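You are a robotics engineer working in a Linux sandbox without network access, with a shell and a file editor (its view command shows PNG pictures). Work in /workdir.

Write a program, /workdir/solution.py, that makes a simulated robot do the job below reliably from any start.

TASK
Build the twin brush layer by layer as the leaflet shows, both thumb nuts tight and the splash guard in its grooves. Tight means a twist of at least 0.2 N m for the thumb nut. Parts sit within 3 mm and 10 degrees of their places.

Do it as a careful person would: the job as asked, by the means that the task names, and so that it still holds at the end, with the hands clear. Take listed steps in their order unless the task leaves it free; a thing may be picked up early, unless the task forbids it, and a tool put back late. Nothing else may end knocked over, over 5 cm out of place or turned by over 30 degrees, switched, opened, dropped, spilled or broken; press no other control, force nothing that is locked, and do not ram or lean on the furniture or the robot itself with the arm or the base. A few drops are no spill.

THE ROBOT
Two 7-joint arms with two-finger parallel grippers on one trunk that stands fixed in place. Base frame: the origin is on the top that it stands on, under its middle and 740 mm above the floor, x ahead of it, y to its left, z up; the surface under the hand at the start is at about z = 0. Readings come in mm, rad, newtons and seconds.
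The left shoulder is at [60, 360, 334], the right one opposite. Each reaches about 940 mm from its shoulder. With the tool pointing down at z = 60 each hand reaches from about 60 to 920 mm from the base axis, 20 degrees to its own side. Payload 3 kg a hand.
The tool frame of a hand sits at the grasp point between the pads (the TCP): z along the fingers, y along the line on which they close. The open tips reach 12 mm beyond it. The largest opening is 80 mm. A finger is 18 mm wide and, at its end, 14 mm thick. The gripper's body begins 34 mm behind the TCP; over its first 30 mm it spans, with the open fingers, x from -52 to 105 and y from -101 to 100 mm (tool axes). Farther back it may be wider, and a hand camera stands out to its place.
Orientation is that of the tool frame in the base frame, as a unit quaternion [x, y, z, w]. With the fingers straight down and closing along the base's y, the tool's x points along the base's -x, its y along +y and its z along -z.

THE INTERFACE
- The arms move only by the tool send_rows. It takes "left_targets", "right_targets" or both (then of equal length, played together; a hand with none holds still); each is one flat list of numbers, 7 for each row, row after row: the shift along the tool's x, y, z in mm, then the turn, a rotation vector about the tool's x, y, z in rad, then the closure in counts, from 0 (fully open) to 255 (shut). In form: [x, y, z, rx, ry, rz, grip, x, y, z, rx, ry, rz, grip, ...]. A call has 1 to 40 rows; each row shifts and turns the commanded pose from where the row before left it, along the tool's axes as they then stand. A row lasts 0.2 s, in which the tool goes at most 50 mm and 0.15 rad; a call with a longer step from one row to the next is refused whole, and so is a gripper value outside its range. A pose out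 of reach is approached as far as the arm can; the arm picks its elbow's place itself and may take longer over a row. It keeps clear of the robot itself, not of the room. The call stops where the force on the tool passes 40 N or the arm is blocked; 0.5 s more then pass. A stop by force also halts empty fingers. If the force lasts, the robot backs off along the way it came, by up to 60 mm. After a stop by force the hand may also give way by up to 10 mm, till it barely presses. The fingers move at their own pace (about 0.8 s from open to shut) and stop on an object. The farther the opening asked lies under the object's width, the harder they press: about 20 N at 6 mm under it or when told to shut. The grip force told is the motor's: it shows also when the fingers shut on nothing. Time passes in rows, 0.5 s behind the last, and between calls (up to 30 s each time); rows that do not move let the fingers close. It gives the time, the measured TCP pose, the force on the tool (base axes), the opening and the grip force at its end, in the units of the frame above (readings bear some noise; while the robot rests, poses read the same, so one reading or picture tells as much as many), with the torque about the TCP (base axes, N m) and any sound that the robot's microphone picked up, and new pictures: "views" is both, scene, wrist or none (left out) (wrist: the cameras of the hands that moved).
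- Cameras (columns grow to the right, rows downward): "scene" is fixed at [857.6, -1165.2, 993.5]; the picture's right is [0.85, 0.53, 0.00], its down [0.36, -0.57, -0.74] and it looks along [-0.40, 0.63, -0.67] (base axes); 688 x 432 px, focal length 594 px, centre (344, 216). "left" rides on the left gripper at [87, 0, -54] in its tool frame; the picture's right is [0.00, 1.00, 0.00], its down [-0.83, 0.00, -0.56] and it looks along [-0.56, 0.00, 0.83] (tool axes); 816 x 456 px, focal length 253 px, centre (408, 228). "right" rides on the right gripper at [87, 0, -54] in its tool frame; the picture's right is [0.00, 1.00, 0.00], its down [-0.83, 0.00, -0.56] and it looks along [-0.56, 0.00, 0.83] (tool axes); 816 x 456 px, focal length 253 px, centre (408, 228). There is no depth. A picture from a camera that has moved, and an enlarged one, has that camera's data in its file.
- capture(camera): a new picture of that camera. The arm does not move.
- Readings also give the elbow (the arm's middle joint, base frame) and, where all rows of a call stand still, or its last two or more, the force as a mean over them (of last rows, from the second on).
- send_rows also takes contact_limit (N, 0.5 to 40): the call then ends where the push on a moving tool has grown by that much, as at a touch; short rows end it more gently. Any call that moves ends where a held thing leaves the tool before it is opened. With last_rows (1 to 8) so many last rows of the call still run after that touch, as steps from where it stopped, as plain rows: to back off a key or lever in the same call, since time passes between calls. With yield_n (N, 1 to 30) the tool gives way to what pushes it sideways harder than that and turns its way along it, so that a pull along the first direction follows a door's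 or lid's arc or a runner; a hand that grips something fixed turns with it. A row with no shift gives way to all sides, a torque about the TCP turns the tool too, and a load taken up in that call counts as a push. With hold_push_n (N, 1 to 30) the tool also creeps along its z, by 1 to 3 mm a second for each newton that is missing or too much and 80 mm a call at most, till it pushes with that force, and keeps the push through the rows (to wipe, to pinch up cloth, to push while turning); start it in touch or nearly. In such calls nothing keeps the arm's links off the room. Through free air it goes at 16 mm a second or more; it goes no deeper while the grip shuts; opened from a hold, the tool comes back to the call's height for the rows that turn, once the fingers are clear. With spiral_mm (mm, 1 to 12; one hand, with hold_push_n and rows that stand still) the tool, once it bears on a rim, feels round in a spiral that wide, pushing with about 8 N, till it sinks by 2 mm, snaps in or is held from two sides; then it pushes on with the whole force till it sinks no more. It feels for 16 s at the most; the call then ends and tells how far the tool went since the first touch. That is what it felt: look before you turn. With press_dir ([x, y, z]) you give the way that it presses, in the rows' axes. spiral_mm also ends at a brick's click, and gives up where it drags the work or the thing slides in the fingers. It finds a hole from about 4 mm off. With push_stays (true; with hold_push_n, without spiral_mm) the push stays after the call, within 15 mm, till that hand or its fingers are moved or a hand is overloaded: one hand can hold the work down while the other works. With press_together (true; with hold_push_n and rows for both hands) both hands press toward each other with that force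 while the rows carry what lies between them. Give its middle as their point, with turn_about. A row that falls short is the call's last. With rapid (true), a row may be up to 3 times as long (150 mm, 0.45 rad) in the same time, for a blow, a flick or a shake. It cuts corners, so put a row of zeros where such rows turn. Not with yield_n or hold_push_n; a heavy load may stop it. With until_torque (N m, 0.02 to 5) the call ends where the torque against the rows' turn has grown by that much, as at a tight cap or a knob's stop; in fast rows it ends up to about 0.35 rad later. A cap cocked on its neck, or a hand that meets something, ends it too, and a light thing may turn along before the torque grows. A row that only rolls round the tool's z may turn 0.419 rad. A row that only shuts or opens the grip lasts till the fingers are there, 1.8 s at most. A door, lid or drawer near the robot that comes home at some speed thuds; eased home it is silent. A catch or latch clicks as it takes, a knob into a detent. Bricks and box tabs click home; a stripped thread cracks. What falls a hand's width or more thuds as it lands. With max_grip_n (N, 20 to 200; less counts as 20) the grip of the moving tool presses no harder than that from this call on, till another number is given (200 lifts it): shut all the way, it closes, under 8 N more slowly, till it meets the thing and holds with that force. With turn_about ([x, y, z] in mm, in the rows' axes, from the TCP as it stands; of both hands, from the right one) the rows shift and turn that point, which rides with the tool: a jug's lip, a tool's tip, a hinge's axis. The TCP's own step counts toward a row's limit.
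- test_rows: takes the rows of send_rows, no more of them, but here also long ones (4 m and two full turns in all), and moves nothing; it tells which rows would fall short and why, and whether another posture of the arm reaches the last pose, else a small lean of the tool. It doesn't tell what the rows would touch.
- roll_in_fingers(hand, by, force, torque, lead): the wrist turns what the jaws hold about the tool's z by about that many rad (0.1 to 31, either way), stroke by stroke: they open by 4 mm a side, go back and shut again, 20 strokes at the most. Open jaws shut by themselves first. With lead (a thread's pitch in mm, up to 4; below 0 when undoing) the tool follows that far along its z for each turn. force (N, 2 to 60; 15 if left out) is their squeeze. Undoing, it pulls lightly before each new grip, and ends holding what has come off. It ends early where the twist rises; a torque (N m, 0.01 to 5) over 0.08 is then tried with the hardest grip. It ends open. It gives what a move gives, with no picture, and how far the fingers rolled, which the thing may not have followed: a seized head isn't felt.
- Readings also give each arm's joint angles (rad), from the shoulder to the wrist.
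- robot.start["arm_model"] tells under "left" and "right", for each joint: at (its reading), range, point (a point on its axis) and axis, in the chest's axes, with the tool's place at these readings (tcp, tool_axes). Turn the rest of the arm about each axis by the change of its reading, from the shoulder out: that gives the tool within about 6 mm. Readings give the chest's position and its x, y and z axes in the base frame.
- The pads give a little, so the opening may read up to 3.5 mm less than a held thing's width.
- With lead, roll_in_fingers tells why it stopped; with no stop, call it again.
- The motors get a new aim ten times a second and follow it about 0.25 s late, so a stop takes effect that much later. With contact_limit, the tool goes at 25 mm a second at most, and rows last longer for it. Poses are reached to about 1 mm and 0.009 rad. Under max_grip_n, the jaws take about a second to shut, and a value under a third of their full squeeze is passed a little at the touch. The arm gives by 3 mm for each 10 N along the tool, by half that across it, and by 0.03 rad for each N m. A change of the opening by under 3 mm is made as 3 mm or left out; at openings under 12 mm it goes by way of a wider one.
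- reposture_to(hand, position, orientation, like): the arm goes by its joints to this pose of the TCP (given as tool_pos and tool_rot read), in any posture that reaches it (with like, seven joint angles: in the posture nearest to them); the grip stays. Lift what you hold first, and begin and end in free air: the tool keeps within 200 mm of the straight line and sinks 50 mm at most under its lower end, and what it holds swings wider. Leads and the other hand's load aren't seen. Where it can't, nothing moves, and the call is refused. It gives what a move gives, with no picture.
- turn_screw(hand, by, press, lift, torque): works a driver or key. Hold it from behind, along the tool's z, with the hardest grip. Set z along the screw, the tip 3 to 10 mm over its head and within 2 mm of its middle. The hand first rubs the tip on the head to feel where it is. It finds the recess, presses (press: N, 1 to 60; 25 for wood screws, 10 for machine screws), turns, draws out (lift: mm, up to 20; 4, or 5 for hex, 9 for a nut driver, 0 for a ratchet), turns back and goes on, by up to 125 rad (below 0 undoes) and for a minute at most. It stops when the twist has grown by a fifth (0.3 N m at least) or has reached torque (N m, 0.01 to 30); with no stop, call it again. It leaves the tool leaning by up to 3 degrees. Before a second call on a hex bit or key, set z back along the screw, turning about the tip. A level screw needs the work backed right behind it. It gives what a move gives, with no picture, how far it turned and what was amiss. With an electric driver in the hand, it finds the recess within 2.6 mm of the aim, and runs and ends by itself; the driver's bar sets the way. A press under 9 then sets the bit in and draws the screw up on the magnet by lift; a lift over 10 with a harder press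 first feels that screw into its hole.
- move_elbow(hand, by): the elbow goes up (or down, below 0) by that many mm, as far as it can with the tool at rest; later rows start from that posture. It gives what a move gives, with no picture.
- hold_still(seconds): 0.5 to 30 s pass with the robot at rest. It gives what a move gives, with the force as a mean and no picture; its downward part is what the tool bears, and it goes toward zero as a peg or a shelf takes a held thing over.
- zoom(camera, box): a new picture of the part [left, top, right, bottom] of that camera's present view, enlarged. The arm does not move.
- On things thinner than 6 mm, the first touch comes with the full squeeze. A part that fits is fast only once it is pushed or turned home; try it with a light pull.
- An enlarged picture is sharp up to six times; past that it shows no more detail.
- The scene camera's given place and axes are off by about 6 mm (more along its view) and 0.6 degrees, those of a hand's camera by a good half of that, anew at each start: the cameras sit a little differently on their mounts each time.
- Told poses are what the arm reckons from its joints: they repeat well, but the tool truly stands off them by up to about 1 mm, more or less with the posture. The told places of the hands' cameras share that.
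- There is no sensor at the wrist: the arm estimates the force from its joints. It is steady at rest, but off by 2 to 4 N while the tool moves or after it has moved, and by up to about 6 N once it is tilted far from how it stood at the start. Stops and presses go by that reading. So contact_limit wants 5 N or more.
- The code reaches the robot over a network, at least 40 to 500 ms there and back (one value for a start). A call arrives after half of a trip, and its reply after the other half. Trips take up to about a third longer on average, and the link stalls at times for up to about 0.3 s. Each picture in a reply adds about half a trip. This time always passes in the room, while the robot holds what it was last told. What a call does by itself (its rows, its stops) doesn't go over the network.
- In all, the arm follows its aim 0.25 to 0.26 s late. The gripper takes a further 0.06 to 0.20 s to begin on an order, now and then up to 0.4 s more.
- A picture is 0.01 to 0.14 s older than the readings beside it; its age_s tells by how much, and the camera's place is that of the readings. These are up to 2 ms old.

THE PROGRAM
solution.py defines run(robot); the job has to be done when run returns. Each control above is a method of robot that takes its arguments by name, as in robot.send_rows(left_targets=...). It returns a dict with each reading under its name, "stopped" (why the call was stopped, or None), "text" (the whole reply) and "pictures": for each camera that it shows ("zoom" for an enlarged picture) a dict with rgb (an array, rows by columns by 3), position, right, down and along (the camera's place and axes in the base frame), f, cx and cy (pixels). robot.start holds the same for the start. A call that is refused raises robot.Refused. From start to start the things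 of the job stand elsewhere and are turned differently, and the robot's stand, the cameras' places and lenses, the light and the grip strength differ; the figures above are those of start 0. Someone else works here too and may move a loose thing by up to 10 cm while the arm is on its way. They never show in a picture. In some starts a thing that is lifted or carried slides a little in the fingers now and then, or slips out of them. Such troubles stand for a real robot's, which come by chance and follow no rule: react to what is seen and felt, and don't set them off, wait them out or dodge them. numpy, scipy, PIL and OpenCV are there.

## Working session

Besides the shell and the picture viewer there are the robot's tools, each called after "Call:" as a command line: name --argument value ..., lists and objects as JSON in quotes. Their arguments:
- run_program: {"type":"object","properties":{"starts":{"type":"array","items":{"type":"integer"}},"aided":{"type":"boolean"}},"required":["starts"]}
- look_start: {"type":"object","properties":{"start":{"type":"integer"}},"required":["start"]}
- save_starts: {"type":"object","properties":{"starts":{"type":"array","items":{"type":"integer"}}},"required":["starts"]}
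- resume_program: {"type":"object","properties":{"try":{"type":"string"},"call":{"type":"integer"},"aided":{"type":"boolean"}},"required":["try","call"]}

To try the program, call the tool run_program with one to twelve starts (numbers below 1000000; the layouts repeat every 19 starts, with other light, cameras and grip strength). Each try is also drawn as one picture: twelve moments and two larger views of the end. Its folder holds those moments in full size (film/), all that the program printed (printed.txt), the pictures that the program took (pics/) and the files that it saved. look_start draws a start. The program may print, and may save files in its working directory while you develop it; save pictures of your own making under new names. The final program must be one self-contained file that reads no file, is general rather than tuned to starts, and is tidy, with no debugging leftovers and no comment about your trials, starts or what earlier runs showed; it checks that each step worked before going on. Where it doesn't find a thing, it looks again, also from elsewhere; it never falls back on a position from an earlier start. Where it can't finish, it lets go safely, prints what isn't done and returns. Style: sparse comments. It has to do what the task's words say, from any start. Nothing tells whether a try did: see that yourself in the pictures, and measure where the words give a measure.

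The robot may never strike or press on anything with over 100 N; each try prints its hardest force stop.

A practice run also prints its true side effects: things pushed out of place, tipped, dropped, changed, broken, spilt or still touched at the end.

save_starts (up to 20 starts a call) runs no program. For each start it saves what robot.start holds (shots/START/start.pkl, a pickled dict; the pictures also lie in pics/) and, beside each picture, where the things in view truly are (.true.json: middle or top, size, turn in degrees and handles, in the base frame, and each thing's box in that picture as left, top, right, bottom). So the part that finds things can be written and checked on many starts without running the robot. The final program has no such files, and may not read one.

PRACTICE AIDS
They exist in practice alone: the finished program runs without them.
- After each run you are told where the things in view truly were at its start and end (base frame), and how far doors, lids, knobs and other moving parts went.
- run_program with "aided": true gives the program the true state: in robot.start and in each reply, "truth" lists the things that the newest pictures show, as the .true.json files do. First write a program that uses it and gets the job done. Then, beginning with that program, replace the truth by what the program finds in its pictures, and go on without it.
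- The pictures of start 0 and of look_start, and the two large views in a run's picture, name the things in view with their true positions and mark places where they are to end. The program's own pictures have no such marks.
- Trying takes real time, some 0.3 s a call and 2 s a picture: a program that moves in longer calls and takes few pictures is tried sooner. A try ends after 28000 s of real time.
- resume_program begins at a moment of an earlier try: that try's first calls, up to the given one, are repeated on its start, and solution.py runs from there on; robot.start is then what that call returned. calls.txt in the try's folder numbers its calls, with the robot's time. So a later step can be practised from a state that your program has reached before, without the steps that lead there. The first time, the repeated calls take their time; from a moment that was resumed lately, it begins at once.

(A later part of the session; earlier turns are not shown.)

```bash
cd /workdir && sed -n 1,560p solution.py
```

```text
"""Builds the twin brush: seven layers on two hex shafts, bridge bar, two thumb nuts, splash guard.

Lengths are in mm, poses are 4x4 matrices in the robot's base frame.
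"""
import itertools
from dataclasses import dataclass, replace
from functools import partial

import cv2
import numpy as np
from scipy.optimize import least_squares
from scipy.spatial import cKDTree
from scipy.spatial.transform import Rotation


UP = np.array([0.0, 0.0, 1.0])

FULL_OPENING, FINGER_REACH = 80.0, 12.0
WRIST_BACK, WRIST_ASIDE, BULGE_ASIDE = 207.0, 88.0, 119.0
TRAVEL_Z = 200.0
STAND_OFF = 70.0
PARKING = np.array([280.0, 260.0, 420.0])

# The kit, in the axes of its base: x from the left shaft to the right one, y towards the guard, z from the table.
SHAFT_X, PLATE_Z, SHOULDER_Z, TIP_Z = 26.0, 25.0, 117.8, 145.9
PLATE_X, PLATE_Y = (-73.0, 73.0), (-45.0, 60.2)
POST_Z, GROOVE_Y = 50.45, 50.3
BOARD_X, BOARD_Y, BOARD_Z = (-420.0, 420.0), (-150.0, 170.0), 9.0
LAYER = 14.0
BAR_HALF = np.array([42.0, 13.0, 4.5])
GUARD_HALF = np.array([65.5, 2.0, 50.0])
HOLDER_HALF = np.array([41.0, 9.0, 10.0])
CORRIDOR = 130.0  # from the guard's holder to the middle of the gap between it and the base
THREAD_LEAD = 1.25
STROKE = 4.4
NUT_TORQUE, MOST_TORQUE, WRIST_FRICTION = 0.2, 0.7, 0.1
# ---------------------------------------------------------------- geometry

def pose(position=(0, 0, 0), rotvec=(0, 0, 0)):
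    T = np.eye(4)
    T[:3, :3] = Rotation.from_rotvec(np.array(rotvec, float)).as_matrix()
    T[:3, 3] = position
    return T


def level(position, yaw=0.0):
    return pose(position, (0, 0, yaw))


def shifted(T, by):
    return pose(by) @ T


def moved_to(T, place):
    return shifted(T, place - T[:3, 3])


def raised_to(T, z):
    return shifted(T, (0, 0, z - T[2, 3]))


def apply(T, points):
    return np.asarray(points, float) @ T[:3, :3].T + T[:3, 3]


def inverse(T):
    return np.linalg.inv(T)


def unit(v):
    return v / np.maximum(np.linalg.norm(v, axis=-1, keepdims=True), 1e-9)


def wrap(angle, period=2 * np.pi):
    return (angle + period / 2) % period - period / 2


def ramp(x, low, high):
    return np.clip((x - low) / (high - low), 0, 1)


def heading(v):
    return np.arctan2(v[1], v[0])


def gap(a, b):
    """Level distance between two points."""
    return float(np.hypot(a[0] - b[0], a[1] - b[1]))


def rotvec_of(T):
    return Rotation.from_matrix(T[:3, :3]).as_rotvec()


def apart(A, B):
    """About how far the hand's outer parts go between two poses."""
    return float(np.linalg.norm(A[:3, 3] - B[:3, 3]) + 50 * np.linalg.norm(A[:3, :3] - B[:3, :3]))


def swing(a, b):
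    """The shortest rotation vector from direction a to direction b."""
    axis = np.cross(a, b)
    return unit(axis) * np.arctan2(np.linalg.norm(axis), np.dot(a, b))


def tilt_of(T):
    return float(np.arccos(np.clip(T[2, 2], -1, 1)))


def lean_of(H):
    """How far the hand leans, camera side up, against the axis of a thing that has this pose in the tool's axes."""
    return float(np.arctan2(H[0, 2], -H[2, 2]))


def hand_pose(position, yaw, tilt=(0, 0, 0)):
    """Fingers down, the camera's side towards yaw, then tilted about the base axes."""
    return pose(position, tilt) @ level((0, 0, 0), yaw) @ pose(rotvec=(np.pi, 0, 0))


def yaw_and_tilt(T):
    tilt = swing(-UP, T[:3, 2])
    return heading(Rotation.from_rotvec(-tilt).apply(T[:3, 0].copy())), tilt


def grid(*spans, step):
    axes = [np.linspace(a, b, int(np.ceil((b - a) / step)) + 1) for a, b in spans]
    return np.stack(np.meshgrid(*axes, indexing='ij'), -1).reshape(-1, len(spans))


def ring_points(radius, z, count):
    a = np.arange(count) * 2 * np.pi / count
    return np.c_[radius * np.cos(a), radius * np.sin(a), np.full(count, z)]


def column(radius, bottom, top, step=5.0):
    count = int(max(8, 2 * np.pi * radius / step))
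    wall = [ring_points(radius, z, count) for (z,) in grid((bottom, top), step=step)]
    lid = [ring_points(r, top, count) for r in np.arange(0, radius, 7.0)]
    return np.vstack(wall + lid)


# ---------------------------------------------------------------- arms

class Trouble(Exception):
    """A step went wrong."""


class View:
    """A picture with the pose of the camera that took it."""

    def __init__(self, picture, camera):
        self.rgb, self.camera = np.asarray(picture['rgb']), camera
        self.f, self.centre = float(picture['f']), np.array([picture['cx'], picture['cy']], float) - 0.5
        self.size = np.array(self.rgb.shape[1::-1])

    @property
    def eye(self):
        return self.camera[:3, 3]

    def depth(self, points):
        return (np.asarray(points, float) - self.eye) @ self.camera[:3, 2]

    def project(self, points):
        q = (np.asarray(points, float) - self.eye) @ self.camera[:3, :3]
        return self.centre + self.f * q[..., :2] / np.maximum(q[..., 2:], 1e-3)

    def shows(self, points, border=2):
        px = self.project(points)
        return (self.depth(points) > 1) & np.all((px >= border) & (px < self.size - border), -1)


class Arm:
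    def __init__(self, robot, name, shared):
        self.robot, self.name, self.shared = robot, name, shared
        start = robot.start
        model = start['arm_model'][name]
        self.shoulder = np.add(start['chest position'], model['point'][0])
        self.wrist_middle = np.mean(model['range'][6])
        self.wrist_sense = np.sign(np.dot(model['axis'][6], model['tool_axes'][2]))
        self.easy_roll = -self.wrist_sense * self.wrist_middle
        self.aim = self.pose
        told = start['pictures'][name]
        axes = Rotation.from_matrix(np.c_[told['right'], told['down'], told['along']])
        self.mount = inverse(self.pose) @ pose(told['position'], axes.as_rotvec())
        self.width = FULL_OPENING

    def read(self, key):
        return np.array(self.shared['readings'][f'{self.name}_{key}'], float)

    @property
    def pose(self):
        T = pose(self.read('tool_pos'))
        T[:3, :3] = Rotation.from_quat(self.read('tool_rot')).as_matrix()
        return T

    @property
    def opening(self):
        return float(self.read('opening'))

    @property
    def stopped_by_torque(self):
        return 'torque' in (self.shared['readings']['stopped'] or '')

    def roll(self, T):
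        """The hand's turn away from the middle of the wrist's range."""
        return wrap(yaw_and_tilt(T)[0] - np.pi - heading(T[:3, 3] - self.shoulder) - self.easy_roll)

    def wrist(self, T, around=0.0, radius=WRIST_ASIDE):
        """Where the forearm ends, or another point at its height round the hand's axis."""
        z = T[:3, 2]
        back = T[:3, 3] - WRIST_BACK * z
        inward = self.shoulder - back
        inward = unit(inward - (inward @ z) * z)
        return back + radius * (np.cos(around) * inward + np.sin(around) * np.cross(z, inward))

    def fold(self, T):
        return float(np.linalg.norm(self.wrist(T) - self.shoulder))

    def suits(self, T):
        return abs(self.roll(T)) < 2.8 and 190 < self.fold(T) < 730

    def strain(self, T):
        """How near the pose brings the wrist or the elbow to its stop."""
        return ramp(abs(self.roll(T)), 2.2, 2.8) + ramp(self.fold(T), 250, 190) + ramp(self.fold(T), 670, 730)

    def turn_to(self, T):
        return np.hypot(self.roll(T) - self.roll(self.aim), np.linalg.norm(yaw_and_tilt(T)[1] - yaw_and_tilt(self.aim)[1]))

    def path(self, goals, step, turn, start=None):
        """Poses through the goals, rolling the way that stays within the wrist's range."""
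        poses, here = [], self.aim if start is None else start
        for goal in goals:
            (yaw, tilt), end_tilt = yaw_and_tilt(here), yaw_and_tilt(goal)[1]
            a, b = here[:3, 3], goal[:3, 3]
            by = self.roll(goal) - self.roll(here) + wrap(heading(b - self.shoulder) - heading(a - self.shoulder))
            angle = np.hypot(by, np.linalg.norm(end_tilt - tilt))
            count = int(max(1, np.ceil(np.linalg.norm(b - a) / step), np.ceil(angle / turn)))
            for k in np.arange(1, count + 1) / count:
                poses.append(hand_pose(a + k * (b - a), yaw + k * by, tilt + k * (end_tilt - tilt)))
            here = goal
        return poses

    def rows(self, poses):
        grip = float(round(255 * (1 - np.clip(self.width / FULL_OPENING, 0, 1))))
        steps = [inverse(a) @ b for a, b in zip([self.aim] + poses, poses)]
        return {f'{self.name}_targets': [float(x) for s in steps for x in (*s[:3, 3], *rotvec_of(s), grip)]}

    def reaches(self, *goals):
        try:
            reply = self.robot.test_rows(**self.rows(self.path(goals, 400, 0.7)))
        except self.robot.Refused:
            return False
        return 'short' not in reply['text']

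    def note(self, reply, aim=None):
        """Takes over the readings and keeps track of the commanded pose, which the arm follows within 1 mm."""
        self.shared['readings'] = reply
        miss = inverse(self.aim if aim is None else aim) @ self.pose
        off = max(np.linalg.norm(miss[:3, 3]), 100 * np.linalg.norm(rotvec_of(miss)))
        if aim is None or reply['stopped'] or off > 3:
            self.aim = self.pose
        else:
            self.aim = aim @ pose(0.25 * miss[:3, 3], 0.25 * rotvec_of(miss))
        return not reply['stopped'] and off < 8

    def move(self, *goals, step=45.0, turn=0.13, **options):
        """True if the hand got there without a stop."""
        poses = self.path([goal for goal in goals for _ in range(2)], step, turn)[:-1]
        for k in range(0, len(poses), 40):
            part = poses[k:k + 40]
            if not self.note(self.robot.send_rows(**self.rows(part), **options), part[-1]):
                return False
        return True

    def go(self, *goals, **options):
        if not self.move(*goals, **options):
            raise Trouble(f'the {self.name} arm did not get where it was sent')

    def descend(self, goal, stages, limit):
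        """Comes down gently in stages, each reckoned from where the hand really stands, which works off the joints' friction."""
        for above in stages:
            self.aim = self.pose
            arrived = self.move(shifted(goal, above * UP), step=4, contact_limit=limit)
            if not arrived:
                return False
        return True

    def grip(self, width, **options):
        self.width = width
        self.note(self.robot.send_rows(**self.rows([self.aim]), **options), self.aim)

    def spin(self, by, lead=0.0, turn=0.4, **options):
        """Rolls about the tool's z, following a thread of this lead."""
        angles = np.linspace(0, by, int(abs(by) / turn) + 2)[1:]
        poses = [self.aim @ level((0, 0, lead * angle / (2 * np.pi)), angle) for angle in angles]
        self.note(self.robot.send_rows(**self.rows(poses), **options), poses[-1])

    def wind(self, to=0.0):
        """Rolls the wrist till it stands this far from the middle of its range."""
        self.spin(to + self.wrist_sense * (self.wrist_middle - self.read('joint angles')[6]))

    @property
    def twist(self):
        """How far the upper arm is turned out of its usual posture."""
        return abs(self.read('joint angles')[2])

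    def raise_elbow(self):
        self.note(self.robot.move_elbow(hand=self.name, by=200), self.aim)

    def reposture(self, T):
        """Goes by the joints to this pose, in the posture that the arm began with."""
        like = [*self.robot.start[f'{self.name}_joint angles'][:6], self.wrist_middle]
        self.note(self.robot.reposture_to(hand=self.name, position=T[:3, 3].tolist(), like=[float(q) for q in like],
                                          orientation=Rotation.from_matrix(T[:3, :3]).as_quat().tolist()))

    def view(self, picture):
        """The camera is placed by the tool's pose, so that what is seen and what is moved share one frame."""
        return View(picture, self.pose @ self.mount)

    def look(self):
        return self.view(self.robot.capture(camera=self.name)['pictures'][self.name])

    def zoom(self, points):
        """An enlarged picture that holds these points."""
        whole = self.view(self.robot.start['pictures'][self.name])
        px = np.clip(whole.project(points), 0, whole.size)
        size = np.clip(np.max(np.ptp(px, axis=0) / whole.size), 1 / 6, 1) * whole.size
        corner = np.clip((px.min(0) + px.max(0) - size) / 2, 0, whole.size - size)
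        box = [int(round(x)) for x in (*corner, *(corner + size))]
        picture = self.robot.zoom(camera=self.name, box=box)['pictures']['zoom']
        return self.view(picture)


# ---------------------------------------------------------------- fitting outlines to pictures
# A model is a function of the eye's place (in the thing's axes) that gives rows [point, tangent] of its visible edges.

def line(a, b, step=2.0):
    a, b = np.array(a, float), np.array(b, float)
    count = max(2, int(round(np.linalg.norm(b - a) / step)))
    k = 0.08 + 0.84 * (np.arange(count)[:, None] + 0.5) / count
    return np.c_[a + k * (b - a), np.tile(unit(b - a), (count, 1))]


def polygon(corners, step=2.0):
    return np.vstack([line(a, b, step) for a, b in zip(corners, np.roll(corners, -1, 0))])


def rectangle(x0, x1, y0, y1, z, step=3.0):
    return polygon(np.array([(x0, y0, z), (x1, y0, z), (x1, y1, z), (x0, y1, z)]), step)


def circle(radius, z, count=48, x=0.0):
    p = ring_points(1.0, 0.0, count)
    return np.c_[p * radius + (x, 0, z), np.cross(UP, p)]


def block(half, eye, step):
    """The edges of a box that the eye sees."""
    rows = []
    for axis in range(3):
        for signs in itertools.product((-1, 1), repeat=2):
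            middle, reach = np.insert(signs, axis, 0) * half, np.eye(3)[axis] * half
            if np.any(np.sign(middle) * eye > half):
                rows.append(line(middle - reach, middle + reach, min(step, half[axis] / 2)))
    return np.vstack(rows)


def facing(rim, eye):
    """Those rows of a level, anticlockwise rim whose outer wall faces the eye."""
    return np.sum(np.cross(rim[:, 3:], UP) * (eye - rim[:, :3]), 1) > 0


def flanks(radius, bottom, top, eye, x=0.0, step=2.0):
    """The two outlines of an upright cylinder."""
    towards = eye - (x, 0, 0)
    spread = np.arccos(min(1.0, radius / max(np.hypot(*towards[:2]), 1e-6)))
    if spread < 0.5:
        return np.zeros((0, 6))
    feet = [np.array([x + radius * np.cos(a), radius * np.sin(a), 0]) for a in heading(towards) + np.array([spread, -spread])]
    return np.vstack([line(p + bottom * UP, p + top * UP, step) for p in feet])


def beside_pole(edges, eye, x, radius, bottom, top):
    """Those rows that an upright pole at (x, 0) does not hide."""
    ray = eye - edges[:, :3]
    offset = (x, 0) - edges[:, :2]
    k = np.sum(offset * ray[:, :2], 1) / np.maximum(np.sum(ray[:, :2] ** 2, 1), 1e-6)
    k = np.clip(k, np.maximum((bottom - edges[:, 2]) / ray[:, 2], 0), np.maximum((top - edges[:, 2]) / ray[:, 2], 0))
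    return (np.linalg.norm(k[:, None] * ray[:, :2] - offset, axis=1) > radius) | (edges[:, 2] > top)


def trace(view, edges, T):
    """Pixels and picture normals of edges placed by T."""
    points = apply(T, edges[:, :3])
    px = view.project(points)
    along = unit(view.project(points + 0.3 * edges[:, 3:] @ T[:3, :3].T) - px)
    return px, np.c_[-along[:, 1], along[:, 0]]


def visible(view, model, T):
    edges = model(apply(inverse(T), view.eye))
    return edges[view.shows(apply(T, edges[:, :3]))]


def pixels_per_mm(view, T):
    return view.f / max(float(view.depth(T[:3, 3])), 20.0)


def toned(view):
    if not hasattr(view, 'toned'):
        view.toned = cv2.GaussianBlur(np.sqrt(view.rgb.astype(np.float32) + 4), (0, 0), 1.0)
    return view.toned


def edge_maps(view, shrink, bins=12):
    """For each direction, how clearly an edge with that normal lies at or near each pixel."""
    small = cv2.resize(toned(view), None, fx=1 / shrink, fy=1 / shrink, interpolation=cv2.INTER_AREA)
    gx, gy = (cv2.Sobel(small, cv2.CV_32F, *d, scale=1 / 8) for d in ((1, 0), (0, 1)))
    xx, xy, yy = (np.sum(a * b, 2) for a, b in ((gx, gx), (gx, gy), (gy, gy)))
    size = np.sqrt(xx + yy)
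    clear = size / (size + 0.35) * (size > 0.75 * cv2.dilate(size, np.ones((3, 3), np.uint8)))
    angle = 0.5 * np.arctan2(2 * xy, xx - yy)
    maps = [clear * np.abs(np.cos(angle - k * np.pi / bins)) ** 12 for k in range(bins)]
    maps = [cv2.GaussianBlur(cv2.dilate(m, np.ones((2, 2), np.uint8)), (0, 0), 0.9) for m in maps]
    return np.stack(maps)


def search(views, model, guesses, shifts, keep, grain=0.7):
    """The best few of the guessed poses, each tried at all the shifts."""
    scores = np.zeros((len(guesses), len(shifts)))
    for view in views:
        shrink = max(1.0, grain * pixels_per_mm(view, guesses[0]))
        maps = np.pad(edge_maps(view, shrink), ((0, 0), (1, 1), (1, 1)))
        bins, height, width = maps.shape
        for score, T in zip(scores, guesses):
            edges = model(apply(inverse(T), view.eye))
            edges = edges[np.linspace(0, len(edges) - 1, min(len(edges), 140)).astype(int)]
            direction = np.round(heading(trace(view, edges, T)[1].T) * bins / np.pi).astype(int) % bins
            px = (view.project(apply(T, edges[:, :3]) + shifts[:, None]) + 0.5) / shrink + 1.25
            x, y = np.clip(px, 0, (width - 1, height - 1)).astype(int).transpose(2, 0, 1)
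            score += maps[direction, y, x].mean(1)
    return [shifted(guesses[k], shifts[scores[k].argmax()]) for k in np.argsort(-scores.max(1))[:keep]]


def match(view, edges, T, reach):
    """For each edge row the nearest strong picture edge within reach (px): place, normal, weight."""
    px, normal = trace(view, edges, T)
    steps = np.arange(-np.ceil(reach) - 2, np.ceil(reach) + 3)
    profile = 0
    for side in (-2, 0, 2):
        at = (px + side * normal[:, ::-1] * (1, -1))[:, None] + steps[:, None] * normal[:, None]
        profile = profile + cv2.remap(toned(view), at.astype(np.float32), None, cv2.INTER_LINEAR,
                                      borderMode=cv2.BORDER_REPLICATE) / 3
    slope = np.linalg.norm(profile[:, 2:] - profile[:, :-2], axis=2) / 2
    before, here, after = slope[:, :-2], slope[:, 1:-1], slope[:, 2:]
    worth = (here >= before) * (here > after) * here / (here + 0.5) * np.exp(-0.5 * (steps[2:-2] / (0.8 * reach)) ** 2)
    at = (np.arange(len(px)), worth.argmax(1))
    bend = np.minimum(before[at] - 2 * here[at] + after[at], -1e-6)
    offset = steps[2:-2][at[1]] + np.clip(0.5 * (before[at] - after[at]) / bend, -0.5, 0.5)
    weight = (worth[at] > 0) * here[at] ** 2 / (here[at] ** 2 + 0.2 ** 2)
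    return px + offset[:, None] * normal, normal, weight


def support(view, model, T):
    """The share of the model's edges that the picture bears out."""
    edges = visible(view, model, T)
    if len(edges) < 12:
        return 0.0
    tolerance = max(1.0, 0.15 * pixels_per_mm(view, T))
    target, normal, weight = match(view, edges, T, 2 * tolerance)
    miss = np.sum((trace(view, edges, T)[0] - target) * normal, 1)
    whole = len(model(apply(inverse(T), view.eye)))
    return float(np.sum(weight * np.exp(-0.5 * (miss / tolerance) ** 2)) / max(len(edges), 0.7 * whole))


def mean_support(views, model, T):
    return float(np.mean([support(view, model, T) for view in views]))


def refine(views, model, T, reaches=(1.6, 1.0, 0.6, 0.4, 0.3), free=(0, 1, 2, 3, 4, 5)):
    """Pulls the model onto the picture edges; reaches in mm, free among its own shifts and turns."""
    free = list(free)
    for reach in reaches:
        rows, misses = [], []
        for view in views:
            edges = visible(view, model, T)
            if len(edges) < 12:
                continue
            pixels = max(2.0, reach * pixels_per_mm(view, T))
            target, normal, weight = match(view, edges, T, pixels)
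            miss = np.sum((target - trace(view, edges, T)[0]) * normal, 1)
            weight = np.sqrt(weight / (1 + (miss / (0.35 * pixels)) ** 2))
            q = (apply(T, edges[:, :3]) - view.eye) @ view.camera[:3, :3]
            pull = np.c_[normal, -np.sum(normal * q[:, :2], 1) / q[:, 2]] * view.f / q[:, 2:]
            pull = pull @ view.camera[:3, :3].T @ T[:3, :3]
            rows.append(np.c_[pull, np.cross(edges[:, :3], pull)][:, free] * weight[:, None])
            misses.append(miss * weight)
        if not rows:
            break
        J, miss = np.vstack(rows), np.concatenate(misses)
        change = np.zeros(6)
        change[free] = np.linalg.solve(J.T @ J + np.diag(np.repeat([0.1, 40.0], 3)[free]), J.T @ miss)
        T = T @ pose(change[:3], change[3:])
    return T


def best_fit(views, model, guesses, shifts, keep=3, grain=0.7, free=(0, 1, 2, 3, 4, 5)):
    """The pose that the pictures bear out best, and how well."""
    reaches = (2.5 * grain, 1.6 * grain, 1.0, 0.6, 0.4, 0.3)
    fits = [refine(views, model, T, reaches, free) for T in search(views, model, guesses, shifts, keep, grain)]
    return max(((T, mean_support(views, model, T)) for T in fits), key=lambda fit: fit[1])


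# ---------------------------------------------------------------- spotting things by colour

class Plan:
    """A picture redrawn as seen from straight above, on a lattice of points."""

    def __init__(self, view, points, in_sight=True):
        self.step = gap(points[0, 0], points[0, 1])
        self.seen = view.shows(points, 0) & in_sight
        self.steep = self.seen & (unit(points - view.eye)[..., 2] < -0.55)
        rgb = cv2.remap(np.float32(view.rgb), np.float32(view.project(points)), None, cv2.INTER_LINEAR,
                        borderMode=cv2.BORDER_REPLICATE)
        self.r, self.g, self.b = np.log(rgb + 6).transpose(2, 0, 1)

    def offsets(self, radius):
        count = int(radius / self.step)
        return np.mgrid[-count:count + 1, -count:count + 1] * self.step

    def mean(self, values, mask):
        kernel = np.float32(mask) / np.sum(mask)
        return cv2.filter2D(np.float32(values * self.seen), -1, kernel, borderType=cv2.BORDER_CONSTANT)

    def around(self, values, inner, outer):
        r = np.hypot(*self.offsets(outer))
        return self.mean(values, (r >= inner) & (r <= outer))

    def excess(self, values, width):
        """By how much each patch that is narrower than width stands out from its surroundings."""
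        return cv2.morphologyEx(values, cv2.MORPH_TOPHAT, np.uint8(np.hypot(*self.offsets(width / 2)) <= width / 2))

    def likeness(self, kind):
        r, g, b, around = self.r, self.g, self.b, self.around
        yellow = ramp(self.excess(np.maximum(g - b, 0.2), 34), 0.15, 0.45) * ramp(r - g, 0.75, 0.55)
        if kind == 'base':
            return around(ramp(np.minimum(g - r, 3 * (g - b) + 0.4), 0.1, 0.6), 0, 50)
        if kind in ('blue ring', 'yellow ring'):
            colour = yellow if kind == 'yellow ring' else ramp(b - r, 0.35, 0.8)
            return around(colour, 16, 26) - around(colour, 36, 44) - 0.6 * around(colour, 0, 11)
        if kind == 'thumb nut':
            return around(yellow, 5, 11) - 2 * around(yellow, 22, 32)
        if kind == 'bridge bar':
            return 2.3 * around(ramp(r - g - np.maximum(g - b, 0), 0.2, 0.5), 0, 42)
        if kind == 'spacer':
            white = ramp(self.excess(b, 30), 0.1, 0.45) * ramp(np.abs(b - r), 0.8, 0.5)
            return around(white, 9, 16) - around(white, 22, 28) - 0.3 * around(white, 0, 5)
        ridge, (y, x) = ramp(self.excess(b, 12), 0.03, 0.25), self.offsets(64)
        strips = [(np.abs(x * np.sin(a) - y * np.cos(a)) < 1.8) & (np.hypot(x, y) < 64) for a in np.radians(np.arange(0, 180, 4))]
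        return np.max([self.mean(ridge, strip) for strip in strips], 0) - around(ridge, 0, 64)
```

```bash
cd /workdir && sed -n 560,1040p solution.py
```

```text
        return np.max([self.mean(ridge, strip) for strip in strips], 0) - around(ridge, 0, 64)


def pale_quads(view):
    """The corners of the pale four-cornered patches in a picture."""
    paleness = cv2.GaussianBlur(view.rgb, (0, 0), 0.7).min(2)
    for least in np.geomspace(45, 235, 18):
        mask = cv2.morphologyEx(np.uint8(paleness > least), cv2.MORPH_OPEN, np.ones((3, 3), np.uint8))
        for outline in cv2.findContours(mask, cv2.RETR_LIST, cv2.CHAIN_APPROX_SIMPLE)[0]:
            area, hull = cv2.contourArea(outline), cv2.convexHull(outline)
            quad = cv2.approxPolyDP(hull, 0.03 * cv2.arcLength(hull, True), True)
            if 500 < area < 30000 and len(quad) == 4 and 0.85 * area < cv2.contourArea(quad) < 1.2 * area:
                yield np.float64(quad[:, 0])


def plate_poses(view, half):
    """The poses in which a plate of this size would show as one of those patches."""
    corners = np.array([(-1, 0, -1), (1, 0, -1), (1, 0, 1), (-1, 0, 1)]) * half
    lens = np.array([(view.f, 0, view.centre[0]), (0, view.f, view.centre[1]), (0, 0, 1)])
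    for quad, first in itertools.product(pale_quads(view), (0, 1)):
        _, turns, places, misses = cv2.solvePnPGeneric(corners, np.roll(quad, first, 0), lens, None, flags=cv2.SOLVEPNP_IPPE)
        for turn, place, miss in zip(turns, places, misses):
            if miss[0] < 2.5:
                T = view.camera @ pose(place.ravel(), turn.ravel())
                yield T if T[2, 2] > 0 else T @ pose(rotvec=(np.pi, 0, 0))


def lattice(across, along, z, step):
    u, v = np.meshgrid(np.arange(*across, step), np.arange(*along, step))
    return np.dstack([u, v, np.full(u.shape, float(z))])


def peaks(points, score, least, apart):
    """The places where the score is highest, best first."""
    score, found = score.copy(), []
    while score.max() > least:
        found.append(points[np.unravel_index(score.argmax(), score.shape)])
        score[np.linalg.norm(points - found[-1], axis=2) < apart] = -np.inf
    return found


# ---------------------------------------------------------------- the things' outlines

def base_model(eye, covered=(PLATE_Z, PLATE_Z)):
    """The base with its posts and its shafts, which are covered up to these heights."""
    plate = rectangle(*PLATE_X, *PLATE_Y, 24.2, 7.0)
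    rows = [plate[~facing(plate, eye)]]
    for side, built in zip((-1, 1), covered):
        x = side * SHAFT_X
        corners = ring_points(7.04, SHOULDER_Z, 12)[1::2] + (x, 0, 0)
        flats = np.vstack([line(a, b, 2.0) for a, b in zip(corners, np.roll(corners, -1, 0))])
        front = facing(flats, eye)
        if built < SHOULDER_Z - 10:
            turning = front[::len(flats) // 6] != np.roll(front[::len(flats) // 6], 1)
            rows += [flats[front]] + [line(c, c + (built + 5 - SHOULDER_Z) * UP, 5.0) for c in corners[turning]]
        if built < TIP_Z - 10:
            rows += [flanks(4.06, max(built + 2, 128), TIP_Z - 3, eye, x), circle(3.06, TIP_Z, 20, x)]
        else:
            middle = np.array([x, 0, built - NUT.half[2]])
            rows.append(nut_model(eye - middle)[::3] + (*middle, 0, 0, 0))
        for outline in ([(57, 43), (72, 43), (72, 57.2), (57, 57.2)], [(57, 46.35), (66.25, 46.35), (66.25, 54.35), (57, 54.35)]):
            rows += [line((side * a[0], a[1], POST_Z), (side * b[0], b[1], POST_Z), 2.2) for a, b in zip(outline, outline[1:])]
    rows = np.vstack(rows)
    for side, built in zip((-1, 1), covered):
        if built > PLATE_Z:
            rows = rows[beside_pole(rows, eye, side * SHAFT_X, 30.0, PLATE_Z, min(built, SHOULDER_Z + 6))]
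    return rows


def hex_hole():
    return np.vstack([polygon(ring_points(8.9, 7.0, 6), 1.7), polygon(ring_points(7.4, 5.5, 6), 1.5)])


def ring_model(eye):
    near = facing(circle(14.7, 7), eye)
    return np.vstack([hex_hole(), circle(14.85, 6.7)[~near], circle(14.6, 6.8)[near]])


def spacer_model(eye):
    rim, foot = circle(17.4, 6.75), circle(17.5, -6.6)
    near = facing(foot, eye)
    top = [hex_hole(), rim] if eye[2] > 0.25 * np.linalg.norm(eye) else [rim[near]]
    return np.vstack([*top, foot[near], flanks(17.5, -5, 5, eye)])


def nut_model(eye):
    near = facing(circle(13.1, 0), eye)
    face, waist, hub = circle(12.0, 9.05), circle(13.1, -1.9), circle(9.0, -9.0)
    if eye[2] > 25:
        ends = [face, circle(4.32, 9.0, 32), waist[near]]
    elif eye[2] < -25:
        ends = [hub, circle(4.8, -9.0, 32), waist]
    else:
        ends = [face[near], hub[near], waist[near], flanks(9.0, -9, -4, eye, step=1.0)]
    return np.vstack([*ends, circle(13.1, 8.15)[near], flanks(13.1, -1, 6, eye, step=1.5)])


def bar_model(eye):
    holes = [circle(5.0, 4.5, 24, side * SHAFT_X) for side in (-1, 1)]
    return np.vstack([block(BAR_HALF - 0.08, eye, 5.0), *holes])


def guard_model(eye):
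    edges = block(GUARD_HALF - 0.2, eye, 5.0)
    edges = edges[(edges[:, 2] > -45) | (np.abs(edges[:, 0]) > 45)]
    if abs(eye[1]) > 20 or np.linalg.norm(eye) > 240:
        return edges
    # Seen edge-on, only its corners tell where it is within its own plane.
    x, y, z = (GUARD_HALF - 0.2) * (np.sign(eye[0]), 1, 1)
    ends = [((x, -z), (x, 20 - z)), ((x, z), (x, z - 8)), ((x, z), (0.9 * x, z)), ((-x, z), (-0.7 * x, z))]
    sides = [line((a[0], side, a[1]), (b[0], side, b[1]), gap(a, b) / 5) for a, b in ends for side in (-y, y)]
    return np.vstack([edges[::3], *sides, *[edges[np.abs(edges[:, 4]) > 0.9]] * 5])


# ---------------------------------------------------------------- kinds of things

@dataclass(frozen=True)
class Kind:
    name: str
    count: int
    model: object
    half: tuple
    turns: int           # in how many turns about its axis it fits; 0 for any
    grip_z: float        # height of the grasp point over its middle
    most_lean: float     # of the hand against its axis, if it is to be fitted from that grasp
    least_colour: float
    most_tilt: int = 0   # in degrees, at which it may come to rest after a fall

    @property
    def round(self):
        return self.turns != 2

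    @property
    def width(self):
        return 2 * self.half[1]

    def fills(self, opening):
        return max(self.width - 5, 0.4 * self.width) < opening < self.width + 4

    def corners(self, margin=0.0):
        x, y, z = self.half
        return grid((-x - margin, x + margin), (-y - margin, y + margin), (-z, z), step=1000)

    def skin(self):
        x, y, z = self.half
        return column(x, -z, z) if self.round else grid((-x, x), (-y, y), (-z, z), step=6.0)


BLUE = Kind('blue ring', 4, ring_model, (29.0, 29.0, 7.0), 6, 7.0, 0.45, 0.35)
YELLOW = Kind('yellow ring', 3, ring_model, (29.0, 29.0, 7.0), 6, 7.0, 0.45, 0.35)
SPACER = Kind('spacer', 7, spacer_model, (17.5, 17.5, 7.0), 6, 7.0, 0.45, 0.38, 90)
BAR = Kind('bridge bar', 1, bar_model, tuple(BAR_HALF), 2, 9.5, 0.3, 0.25)
NUT = Kind('thumb nut', 2, nut_model, (13.0, 13.0, 9.0), 0, 8.0, 0.0, 0.4, 180)
GUARD = Kind('splash guard', 1, guard_model, tuple(GUARD_HALF), 2, 46.0, 0.3, 0.45)


@dataclass(eq=False)
class Thing:
    kind: Kind
    pose: np.ndarray

    @property
    def place(self):
        return self.pose[:3, 3]


# The leaflet: what goes on the left and on the right shaft, from the bottom up, and all parts on their seats in order.
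LAYERS = [(BLUE, SPACER), (SPACER, YELLOW)] * 3 + [(BLUE, SPACER)]
STACK_Z = PLATE_Z + LAYER * len(LAYERS)
PARTS = [Thing(kind, level((side * SHAFT_X, 0, PLATE_Z + LAYER * (k + 0.5)), np.pi / 2))
         for k, layer in enumerate(LAYERS) for side, kind in zip((-1, 1), layer)]
PARTS += [Thing(BAR, level((0, 0, STACK_Z + BAR_HALF[2])))]
PARTS += [Thing(NUT, level((side * SHAFT_X, 0, STACK_Z + 2 * BAR_HALF[2] + NUT.half[2]))) for side in (-1, 1)]
PARTS += [Thing(GUARD, level((0, GROOVE_Y, PLATE_Z + GUARD_HALF[2])))]


def identify(view, thing, within, bench):
    """Fits a thing that lies near its supposed place in any turn, flat or leaning; the guard's turn is roughly known."""
    kind, frames, grain, free = thing.kind, [pose(thing.place)], 0.7, range(6)
    if kind.round:
        frames += [pose(thing.place, tilt) for tilt in (swing(UP, thing.pose[:3, 2]), *ring_points(0.35, 0, 6))]
        yaws = (0, 15, 30, 45) if kind.turns else [0]
    elif kind is GUARD:
        frames, yaws, free = [thing.pose], range(-6, 7), free if tilt_of(thing.pose) > 0.001 else (0, 1, 5)
    else:
        yaws, grain = range(0, 180, 3), 1.6
    guesses = [frame @ level((0, 0, 0), np.radians(yaw)) for frame in frames for yaw in yaws]
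    shifts = grid((-within, within), (-within, within), (0, 0), step=1.2 * grain)
    T, quality = best_fit([view], kind.model, guesses, shifts, 4, grain, free)
    if not kind.round:
        return T, quality
    # Seen along its axis, its tilt hardly shows; so the ways in which it can rest there get the benefit of the doubt.
    fits = [(T, quality, 0.1)]
    for rest in (bench.resting(kind, T[:3, 3] + off) for off in ring_points(2.5, 0, 4)):
        normal = rest[:3, 2]
        turned = pose(T[:3, 3] + kind.half[2] * (T[:3, 2] - normal), swing(T[:3, 2], normal)) @ moved_to(T, 0)
        turned = refine([view], kind.model, turned, free=(0, 1, 2, 5))
        fits.append((turned, support(view, kind.model, turned), 0.02 * abs(turned[2, 3] - rest[2, 3])))
    if kind.most_tilt and max(fit[1] for fit in fits) < 0.62:
        fits.append((*fit_tumbled(view, thing, within, yaws, bench.ground(thing.place)), 0.05))
    return max(fits, key=lambda fit: fit[1] - fit[2])[:2]


def fit_tumbled(view, thing, within, yaws, ground):
    kind, guesses = thing.kind, []
    for tilt, way, yaw in itertools.product(range(30, kind.most_tilt + 1, 15), range(0, 360, 10), yaws):
        turn = pose(rotvec=Rotation.from_euler('ZYZ', (way, tilt, yaw), degrees=True).as_rotvec())
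        height = max(kind.half[2], kind.half[0] * np.sin(np.radians(tilt)))
        guesses.append(moved_to(turn, np.array([*thing.place[:2], ground + height])))
    return best_fit([view], kind.model, guesses, grid((-within, within), (-within, within), (0, 0), step=1.3), 6, 1.1)


def bench_lattice(bench, z=0.0):
    return apply(bench.base, lattice((-520, 540), (-340, 200), z, 2.0))


def spot_things(views, bench):
    """The things that these pictures show lying about, of each kind the most distinct first."""
    tops = bench_lattice(bench)
    tops[..., 2] = bench.ground(tops) + 13
    plans = [Plan(view, tops, bench.in_sight(tops, view.eye)) for view in views]
    things = []
    for kind in (BLUE, YELLOW, BAR, NUT, SPACER):
        score = np.max([plan.likeness(kind.name) * plan.steep for plan in plans], 0)
        for thing in things:
            score[np.linalg.norm(tops - thing.place, axis=2) < thing.kind.half[1] + 0.6 * kind.half[1]] = 0
        missing = kind.count - sum(part.kind is kind for part in bench.fitted)
        spots = peaks(tops, score, kind.least_colour, 1.7 * kind.half[0])
        for top in sorted(spots, key=partial(bench.doubt, kind))[:missing]:
            things.append(Thing(kind, bench.resting(kind, top) if kind.round else fit_from_afar(views, kind, top - 1.5 * UP)[0]))
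    return things


def spot_guards(views, bench):
    """Where these pictures suggest that the guard stands or, once it has left its holder, lies; likeliest first."""
    ridges = bench_lattice(bench, BOARD_Z + 2 * GUARD_HALF[2])
    score = np.max([plan.likeness(GUARD.name) * plan.seen for plan in (Plan(view, ridges) for view in views)], 0)
    score[bench.ground(ridges, 7.0) == PLATE_Z] = 0
    fits = [fit_from_afar(views, GUARD, top - GUARD_HALF[2] * UP) for top in peaks(ridges, score, GUARD.least_colour, 70)[:10]]
    if bench.holder is not None:
        for T in (T for view in views for T in plate_poses(view, GUARD_HALF)):
            nearest = nearest_views(views, T[:3, 3], 3)
            T = refine(nearest, GUARD.model, T, (9, 7, 5, 3.5, 2.5, 1.6, 1))
            if nearest and -6 < apply(T, GUARD.corners())[:, 2].min() < 45 and gap(T[:3, 3], bench.base[:3, 3]) < 600:
                fits.append((T, mean_support(nearest, GUARD.model, T)))
    return [Thing(GUARD, T) for T, quality in sorted(fits, key=lambda fit: -fit[1])[:4] if quality > 0.38]


def upper_face(T):
    """The normal of that face of the guard which looks upwards."""
    return T[:3, 1] * np.copysign(1, T[2, 1])


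def nearest_views(views, place, count):
    return sorted((view for view in views if view.shows(place, 20)), key=lambda view: gap(view.eye, place))[:count]


def fit_from_afar(views, kind, middle):
    nearest = nearest_views(views, middle, 2)
    if len(nearest) < 2:
        return pose(middle), 0.0
    guesses = [level(middle, yaw) for yaw in np.radians(np.arange(0, 180, 3))]
    return best_fit(nearest, kind.model, guesses, grid((-20, 20), (-20, 20), (0, 0), step=2.0), 3, 2.0, (0, 1, 5))


# ---------------------------------------------------------------- keeping clear

class Hand:
    """Boxes round the hand in the tool's axes, mirrored in y, each with the room that it needs."""

    def __init__(self, opening, between=0.0, sweep=0.0, load=None):
        self.opening, inner, outer = opening, between / 2, opening / 2
        rows = [(-9, inner, -8, 9, outer + 14, 12, 2.5), (-10, inner, -20, 10, outer + 21, -8, 3),
                (-11, inner, -34, 11, outer + 28, -20, 3), (-24, 0, -112, 24, 93, -34, 4), (-17, 93, -112, 17, 102, -34, 4),
                (-53, 0, -112, -24, 19, -46, 4), (24, 0, -112, 80, 14, -70, 4), (73, 0, -112, 113, 24, -50, 4),
                (-46, 0, -160, 46, 46, -100, 5), (-30, 0, -160, 30, 92, -112, 5), (-60, 0, -280, 60, 60, -160, 8)]
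        rows, self.load = np.array(rows, float), load
        self.low, self.high, self.need = rows[:, :3] - sweep * UP, rows[:, 3:6], rows[:, 6]
        self.corners = np.array([[(x, side * high[1], high[2]) for x in (low[0], high[0]) for side in (-1, 1)]
                                 for low, high in zip(self.low, self.high)])
        self.soles = grid((-9, 9), (inner, outer + 14), (12, 12), step=9)
        self.soles = np.vstack([self.soles, self.soles * (1, -1, 1)])

    def gaps(self, T, points):
        """Each box's distance from the nearest of the points."""
        q = (points - T[:3, 3]) @ T[:3, :3]
        q[:, 1] = np.abs(q[:, 1])
        q = q[np.all((q > self.low.min(0) - 40) & (q < self.high.max(0) + 40), 1)]
        beyond = np.maximum(np.maximum(self.low[:, None] - q, q - self.high[:, None]), 0)
        return np.sqrt(np.min(np.sum(beyond ** 2, 2), 1, initial=1600.0))

    def room_from(self, T, points):
        """The smallest gap as a multiple of what is needed there."""
        return np.min(self.gaps(T, points) / self.need)

    def room(self, T, points):
        """The same, with the gap between the hand's body and the board."""
        return min(self.room_from(T, points), (apply(T, self.corners[3:])[..., 2].min() - BOARD_Z) / 5)

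    def leeway(self, T, points):
        """The smallest gap in mm to tall things and to the height that loose parts reach."""
        gaps = [self.gaps(T, points).min(), apply(T, self.corners)[..., 2].min() - 35]
        if self.load:
            carried = T @ self.load.pose
            beyond = np.maximum(np.abs(apply(inverse(carried), points)) - self.load.kind.half, 0)
            gaps += [np.linalg.norm(beyond, axis=1).min(), apply(carried, self.load.kind.corners())[:, 2].min() - 35]
        return min(gaps)


@dataclass
class Bench:
    """What is known of the work place; the poses of fitted parts are in the axes of the kit."""
    base: np.ndarray
    loose: list
    fitted: list
    phantoms: list       # things that a closer look did not bear out
    misses: list         # poses at which gripping failed
    holder: np.ndarray = None  # where the guard stood in its holder

    def doubt(self, kind, place):
        return sum(thing.kind is kind and gap(thing.place, place) < 15 for thing in self.phantoms)

    @property
    def stack_tops(self):
        stacked = [part for part in self.fitted if part.kind is not GUARD]
        return [max((part.place[2] + part.kind.half[2] for part in stacked if side * part.place[0] >= 0), default=PLATE_Z)
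                for side in (-1, 1)]

    @property
    def model(self):
        """The outlines of the base as far as it is built."""
        return partial(base_model, covered=self.stack_tops)

    def in_sight(self, points, eye):
        """Which of these points the stacks do not hide."""
        rows, eye = apply(inverse(self.base), points.reshape(-1, 3)), apply(inverse(self.base), eye)
        clear = [beside_pole(rows, eye, side * SHAFT_X, 32.0, PLATE_Z, max(top + 2, 40))
                 for side, top in zip((-1, 1), self.stack_tops)]
        return np.all(clear, 0).reshape(points.shape[:-1])

    def ground(self, points, margin=0.0):
        """The height of the table, the board or the base's plate at these points."""
        x, y, _ = np.moveaxis(apply(inverse(self.base), points), -1, 0)
        return np.max([z * ((xs[0] - margin < x) & (x < xs[1] + margin) & (ys[0] - margin < y) & (y < ys[1] + margin))
                       for xs, ys, z in ((BOARD_X, BOARD_Y, BOARD_Z), (PLATE_X, PLATE_Y, PLATE_Z))], 0)

    def beyond_board(self, place):
        """How far the place lies beyond the board's edge, and the level way out across that edge."""
        x, y, _ = apply(inverse(self.base), place)
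        out, way = max((x - BOARD_X[1], 0), (y - BOARD_Y[1], 1), (BOARD_X[0] - x, 2), (BOARD_Y[0] - y, 3))
        return out, (self.base @ level((0, 0, 0), way * np.pi / 2))[:3, 0]

    def ledge(self, guard):
        """The foot of the low wall next to a fallen guard, y pointing away from it: the holder's front or the board's edge."""
        out, way = self.beyond_board(guard.place)
        if out > 0:
            x, y, _ = apply(inverse(self.base), guard.place)
            middle = apply(self.base, (np.clip(x, *np.add(BOARD_X, (45, -45))), np.clip(y, *np.add(BOARD_Y, (45, -45))), 0))
            return level(middle + 45 * way, heading(way) - np.pi / 2)
        facing = np.pi * (self.holder[:3, 1] @ self.base[:3, 1] > 0)
        return raised_to(self.holder, BOARD_Z) @ level((0, 0, 0), facing) @ pose((0, HOLDER_HALF[1], 0))

    def resting(self, kind, place):
        """How a round thing lies at this place: flat, or leaning on the board's edge."""
        out, way = self.beyond_board(place)
        radius, _, half = kind.half
        if not 0 < out < radius:
            return pose((*place[:2], half + self.ground(place)))
        rim = half - 2 * (kind.model is ring_model)  # the bristles are thinner than the hub
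        tilts = np.linspace(0, 0.8, 81)
        heights = rim * np.cos(tilts) + radius * np.sin(tilts)
        k = np.argmin(np.abs(out * np.sin(tilts) + (heights - BOARD_Z) * np.cos(tilts) - (half if out < 15.5 else rim)))
        return pose((*place[:2], heights[k]), tilts[k] * np.cross(UP, way))

    def way_into_open(self, thing):
        """The short slide that takes a thing best away from all that it could run into, and off the base."""
        points = self.obstacles(but=thing)
        walls = cKDTree(points[points[:, 2] > thing.place[2] - 3, :2])

        def worth(shift):
            places = thing.place + np.outer((0.2, 0.5, 1), shift)
            off_level = abs(self.ground(places[-1], thing.kind.half[0]) - BOARD_Z)
            return np.log(walls.query(places[:, :2])[0] + 1).sum() - 0.1 * off_level

        return max(ring_points(60, 0, 16), key=worth)

    def obstacles(self, but=None):
        own = [grid((-84, 84), (-56, 71), (PLATE_Z - 1, PLATE_Z - 1), step=7)]
        for side in (-1, 1):
            own += [column(7, PLATE_Z, SHOULDER_Z) + (side * SHAFT_X, 0, 0), column(4, SHOULDER_Z, TIP_Z) + (side * SHAFT_X, 0, 0),
                    grid((57, 72), (43, 57), (PLATE_Z, POST_Z), step=7) * (side, 1, 1),
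                    grid((16, 24), (-120, -80), (16, 16), step=8) * (side, 1, 1)]
        leaflet = grid((-245, 240), (BOARD_Y[1] + 15,) * 2, (0, 275), step=14)
        leaflet[:, 1] += 0.6 * leaflet[:, 2]
        own += [leaflet, grid((-600, 600), (360, 360), (0, 250), step=25), grid((-600, 600), (360, 560), (250, 250), step=25)]
        own += [apply(part.pose, part.kind.skin()) for part in self.fitted]
        points = [apply(self.base, np.vstack(own)), column(50, 0, 115, 10), column(28, 115, 330, 12)]
        points += [apply(thing.pose, thing.kind.skin()) for thing in self.loose if thing is not but]
        if self.holder is not None:
            x, y, z = HOLDER_HALF
            points.append(apply(raised_to(self.holder, BOARD_Z), grid((-x, x), (-y, y), (2 * z, 2 * z), step=6)))
        return np.vstack(points)


def backed(T, by):
    return T @ pose((0, 0, -by))


def wrist_leeway(arm, T, points):
    """The gap round the wrist and round the bulge at its side, whose place varies with the elbow's."""
    wrist, low = arm.wrist(T), points[points[:, 2] < TIP_Z + 15]
    bulges = np.array([arm.wrist(T, around, BULGE_ASIDE) for around in (0.35, 0.75, 1.15)])
    return min(np.linalg.norm(points - wrist, axis=1).min() - 62, wrist[2] - 97,
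               np.linalg.norm(low - bulges[:, None], axis=2).min() - 52, bulges[:, 2].min() - 60)


def arm_fits(arm, T, points):
    """Whether the arm can take this pose and back out of it."""
    return all(arm.suits(P) and wrist_leeway(arm, P, points) > 8 for P in (T, backed(T, STAND_OFF)))


def routes(arm, goal, hand, points, hub):
    """Ways to the goal that keep clear of things, shortest first: straight out, across, straight in."""
    height = TRAVEL_Z + (hand.load.kind.half[2] * 2 if hand.load else 0)
    points = points[points[:, 2] > 35]

    def leeway(T):
        return min(hand.leeway(T, points), wrist_leeway(arm, T, points))

    def clear(way, ample, growth=0.0):
        ends = [(end, leeway(end) - 1) for end in (way[0], way[-1])]
        return all(arm.suits(T) and leeway(T) >= min(ample, *(room + growth * apart(T, end) for end, room in ends))
                   for T in arm.path(way[1:], 20, 0.15, way[0]))

    def exits(T):
        rise = height - T[2, 3]
        ends = [raised_to(T, height)] + [backed(T, rise / -T[2, 2])] * int(T[2, 2] > -0.98) if rise > 5 else []
        return [[]] + [[end] for end in ends if clear([T, end], 10)]

    ways = itertools.product(exits(arm.aim), ([], [raised_to(hub, height)]), exits(goal))
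    ways = [(out + via + back + [goal], (out or [arm.aim]) + via + (back or [goal])) for out, via, back in ways]
    for way, across in sorted(ways, key=lambda ways: sum(map(apart, [arm.aim] + ways[0], ways[0]))):
        if apart(across[0], across[-1]) < 25 or clear(across, 25, 0.1):
            yield way


@dataclass
class Grasp:
    pose: np.ndarray
    hand: Hand
    final: bool          # whether the thing can be measured and fitted as it is then held
    worth: float

    @property
    def way_out(self):
        lifted = shifted(self.pose, 12 * UP)
        return lifted, backed(lifted, STAND_OFF - 12)


def grasps(arm, thing, bench):
    """Ways to grip the thing across its width with room round the hand, best first."""
    kind, normal = thing.kind, thing.pose[:3, 2]
    points = bench.obstacles(but=thing)
    points = points[np.linalg.norm(points - thing.place, axis=1) < 450]
    frame = level(thing.place, heading(normal)) @ pose(rotvec=(0, tilt_of(thing.pose), 0)) if kind.round else thing.pose
    yaws = np.arange(0, 2 * np.pi, np.pi / 16 if kind.round else np.pi)
    found = []
    leans = [(lean, 0) for lean in np.radians((0, 8, 16, 25, 33, 40, 45, 50, 55, -8, -16, -24, -35))]
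    leans += [(lean, 8) for lean in np.radians((50, 55)) if kind.round]
    leans += [(lean, 0) for lean in np.radians((65, 72, 80, -130, -135, -145, -160, -175)) if tilt_of(thing.pose) > 0.8]
    for aside in (0, -7, 7, -14, 14, -20, 20) if kind is BAR else (0,):
        hand = Hand(kind.width + 12 + 2 * abs(aside), kind.width - 6, STAND_OFF)
        for yaw, (lean, short) in itertools.product(yaws, leans):
            height = kind.grip_z + 12 * np.cos(lean) + 9 * abs(np.sin(lean)) - 12
            T = frame @ hand_pose((0, aside, height), yaw) @ pose((-short, 0, 0), (0, lean, 0))
            soles = apply(T, hand.soles)
            lift = max(0.0, np.max(bench.ground(soles, 3.0) + 1.8 - soles[:, 2]))
            if lift > 5 or T[2, 2] > -0.55 or not arm.suits(T):
                continue
            T = backed(T, lift / -T[2, 2])
            room = hand.room(T, points)
```

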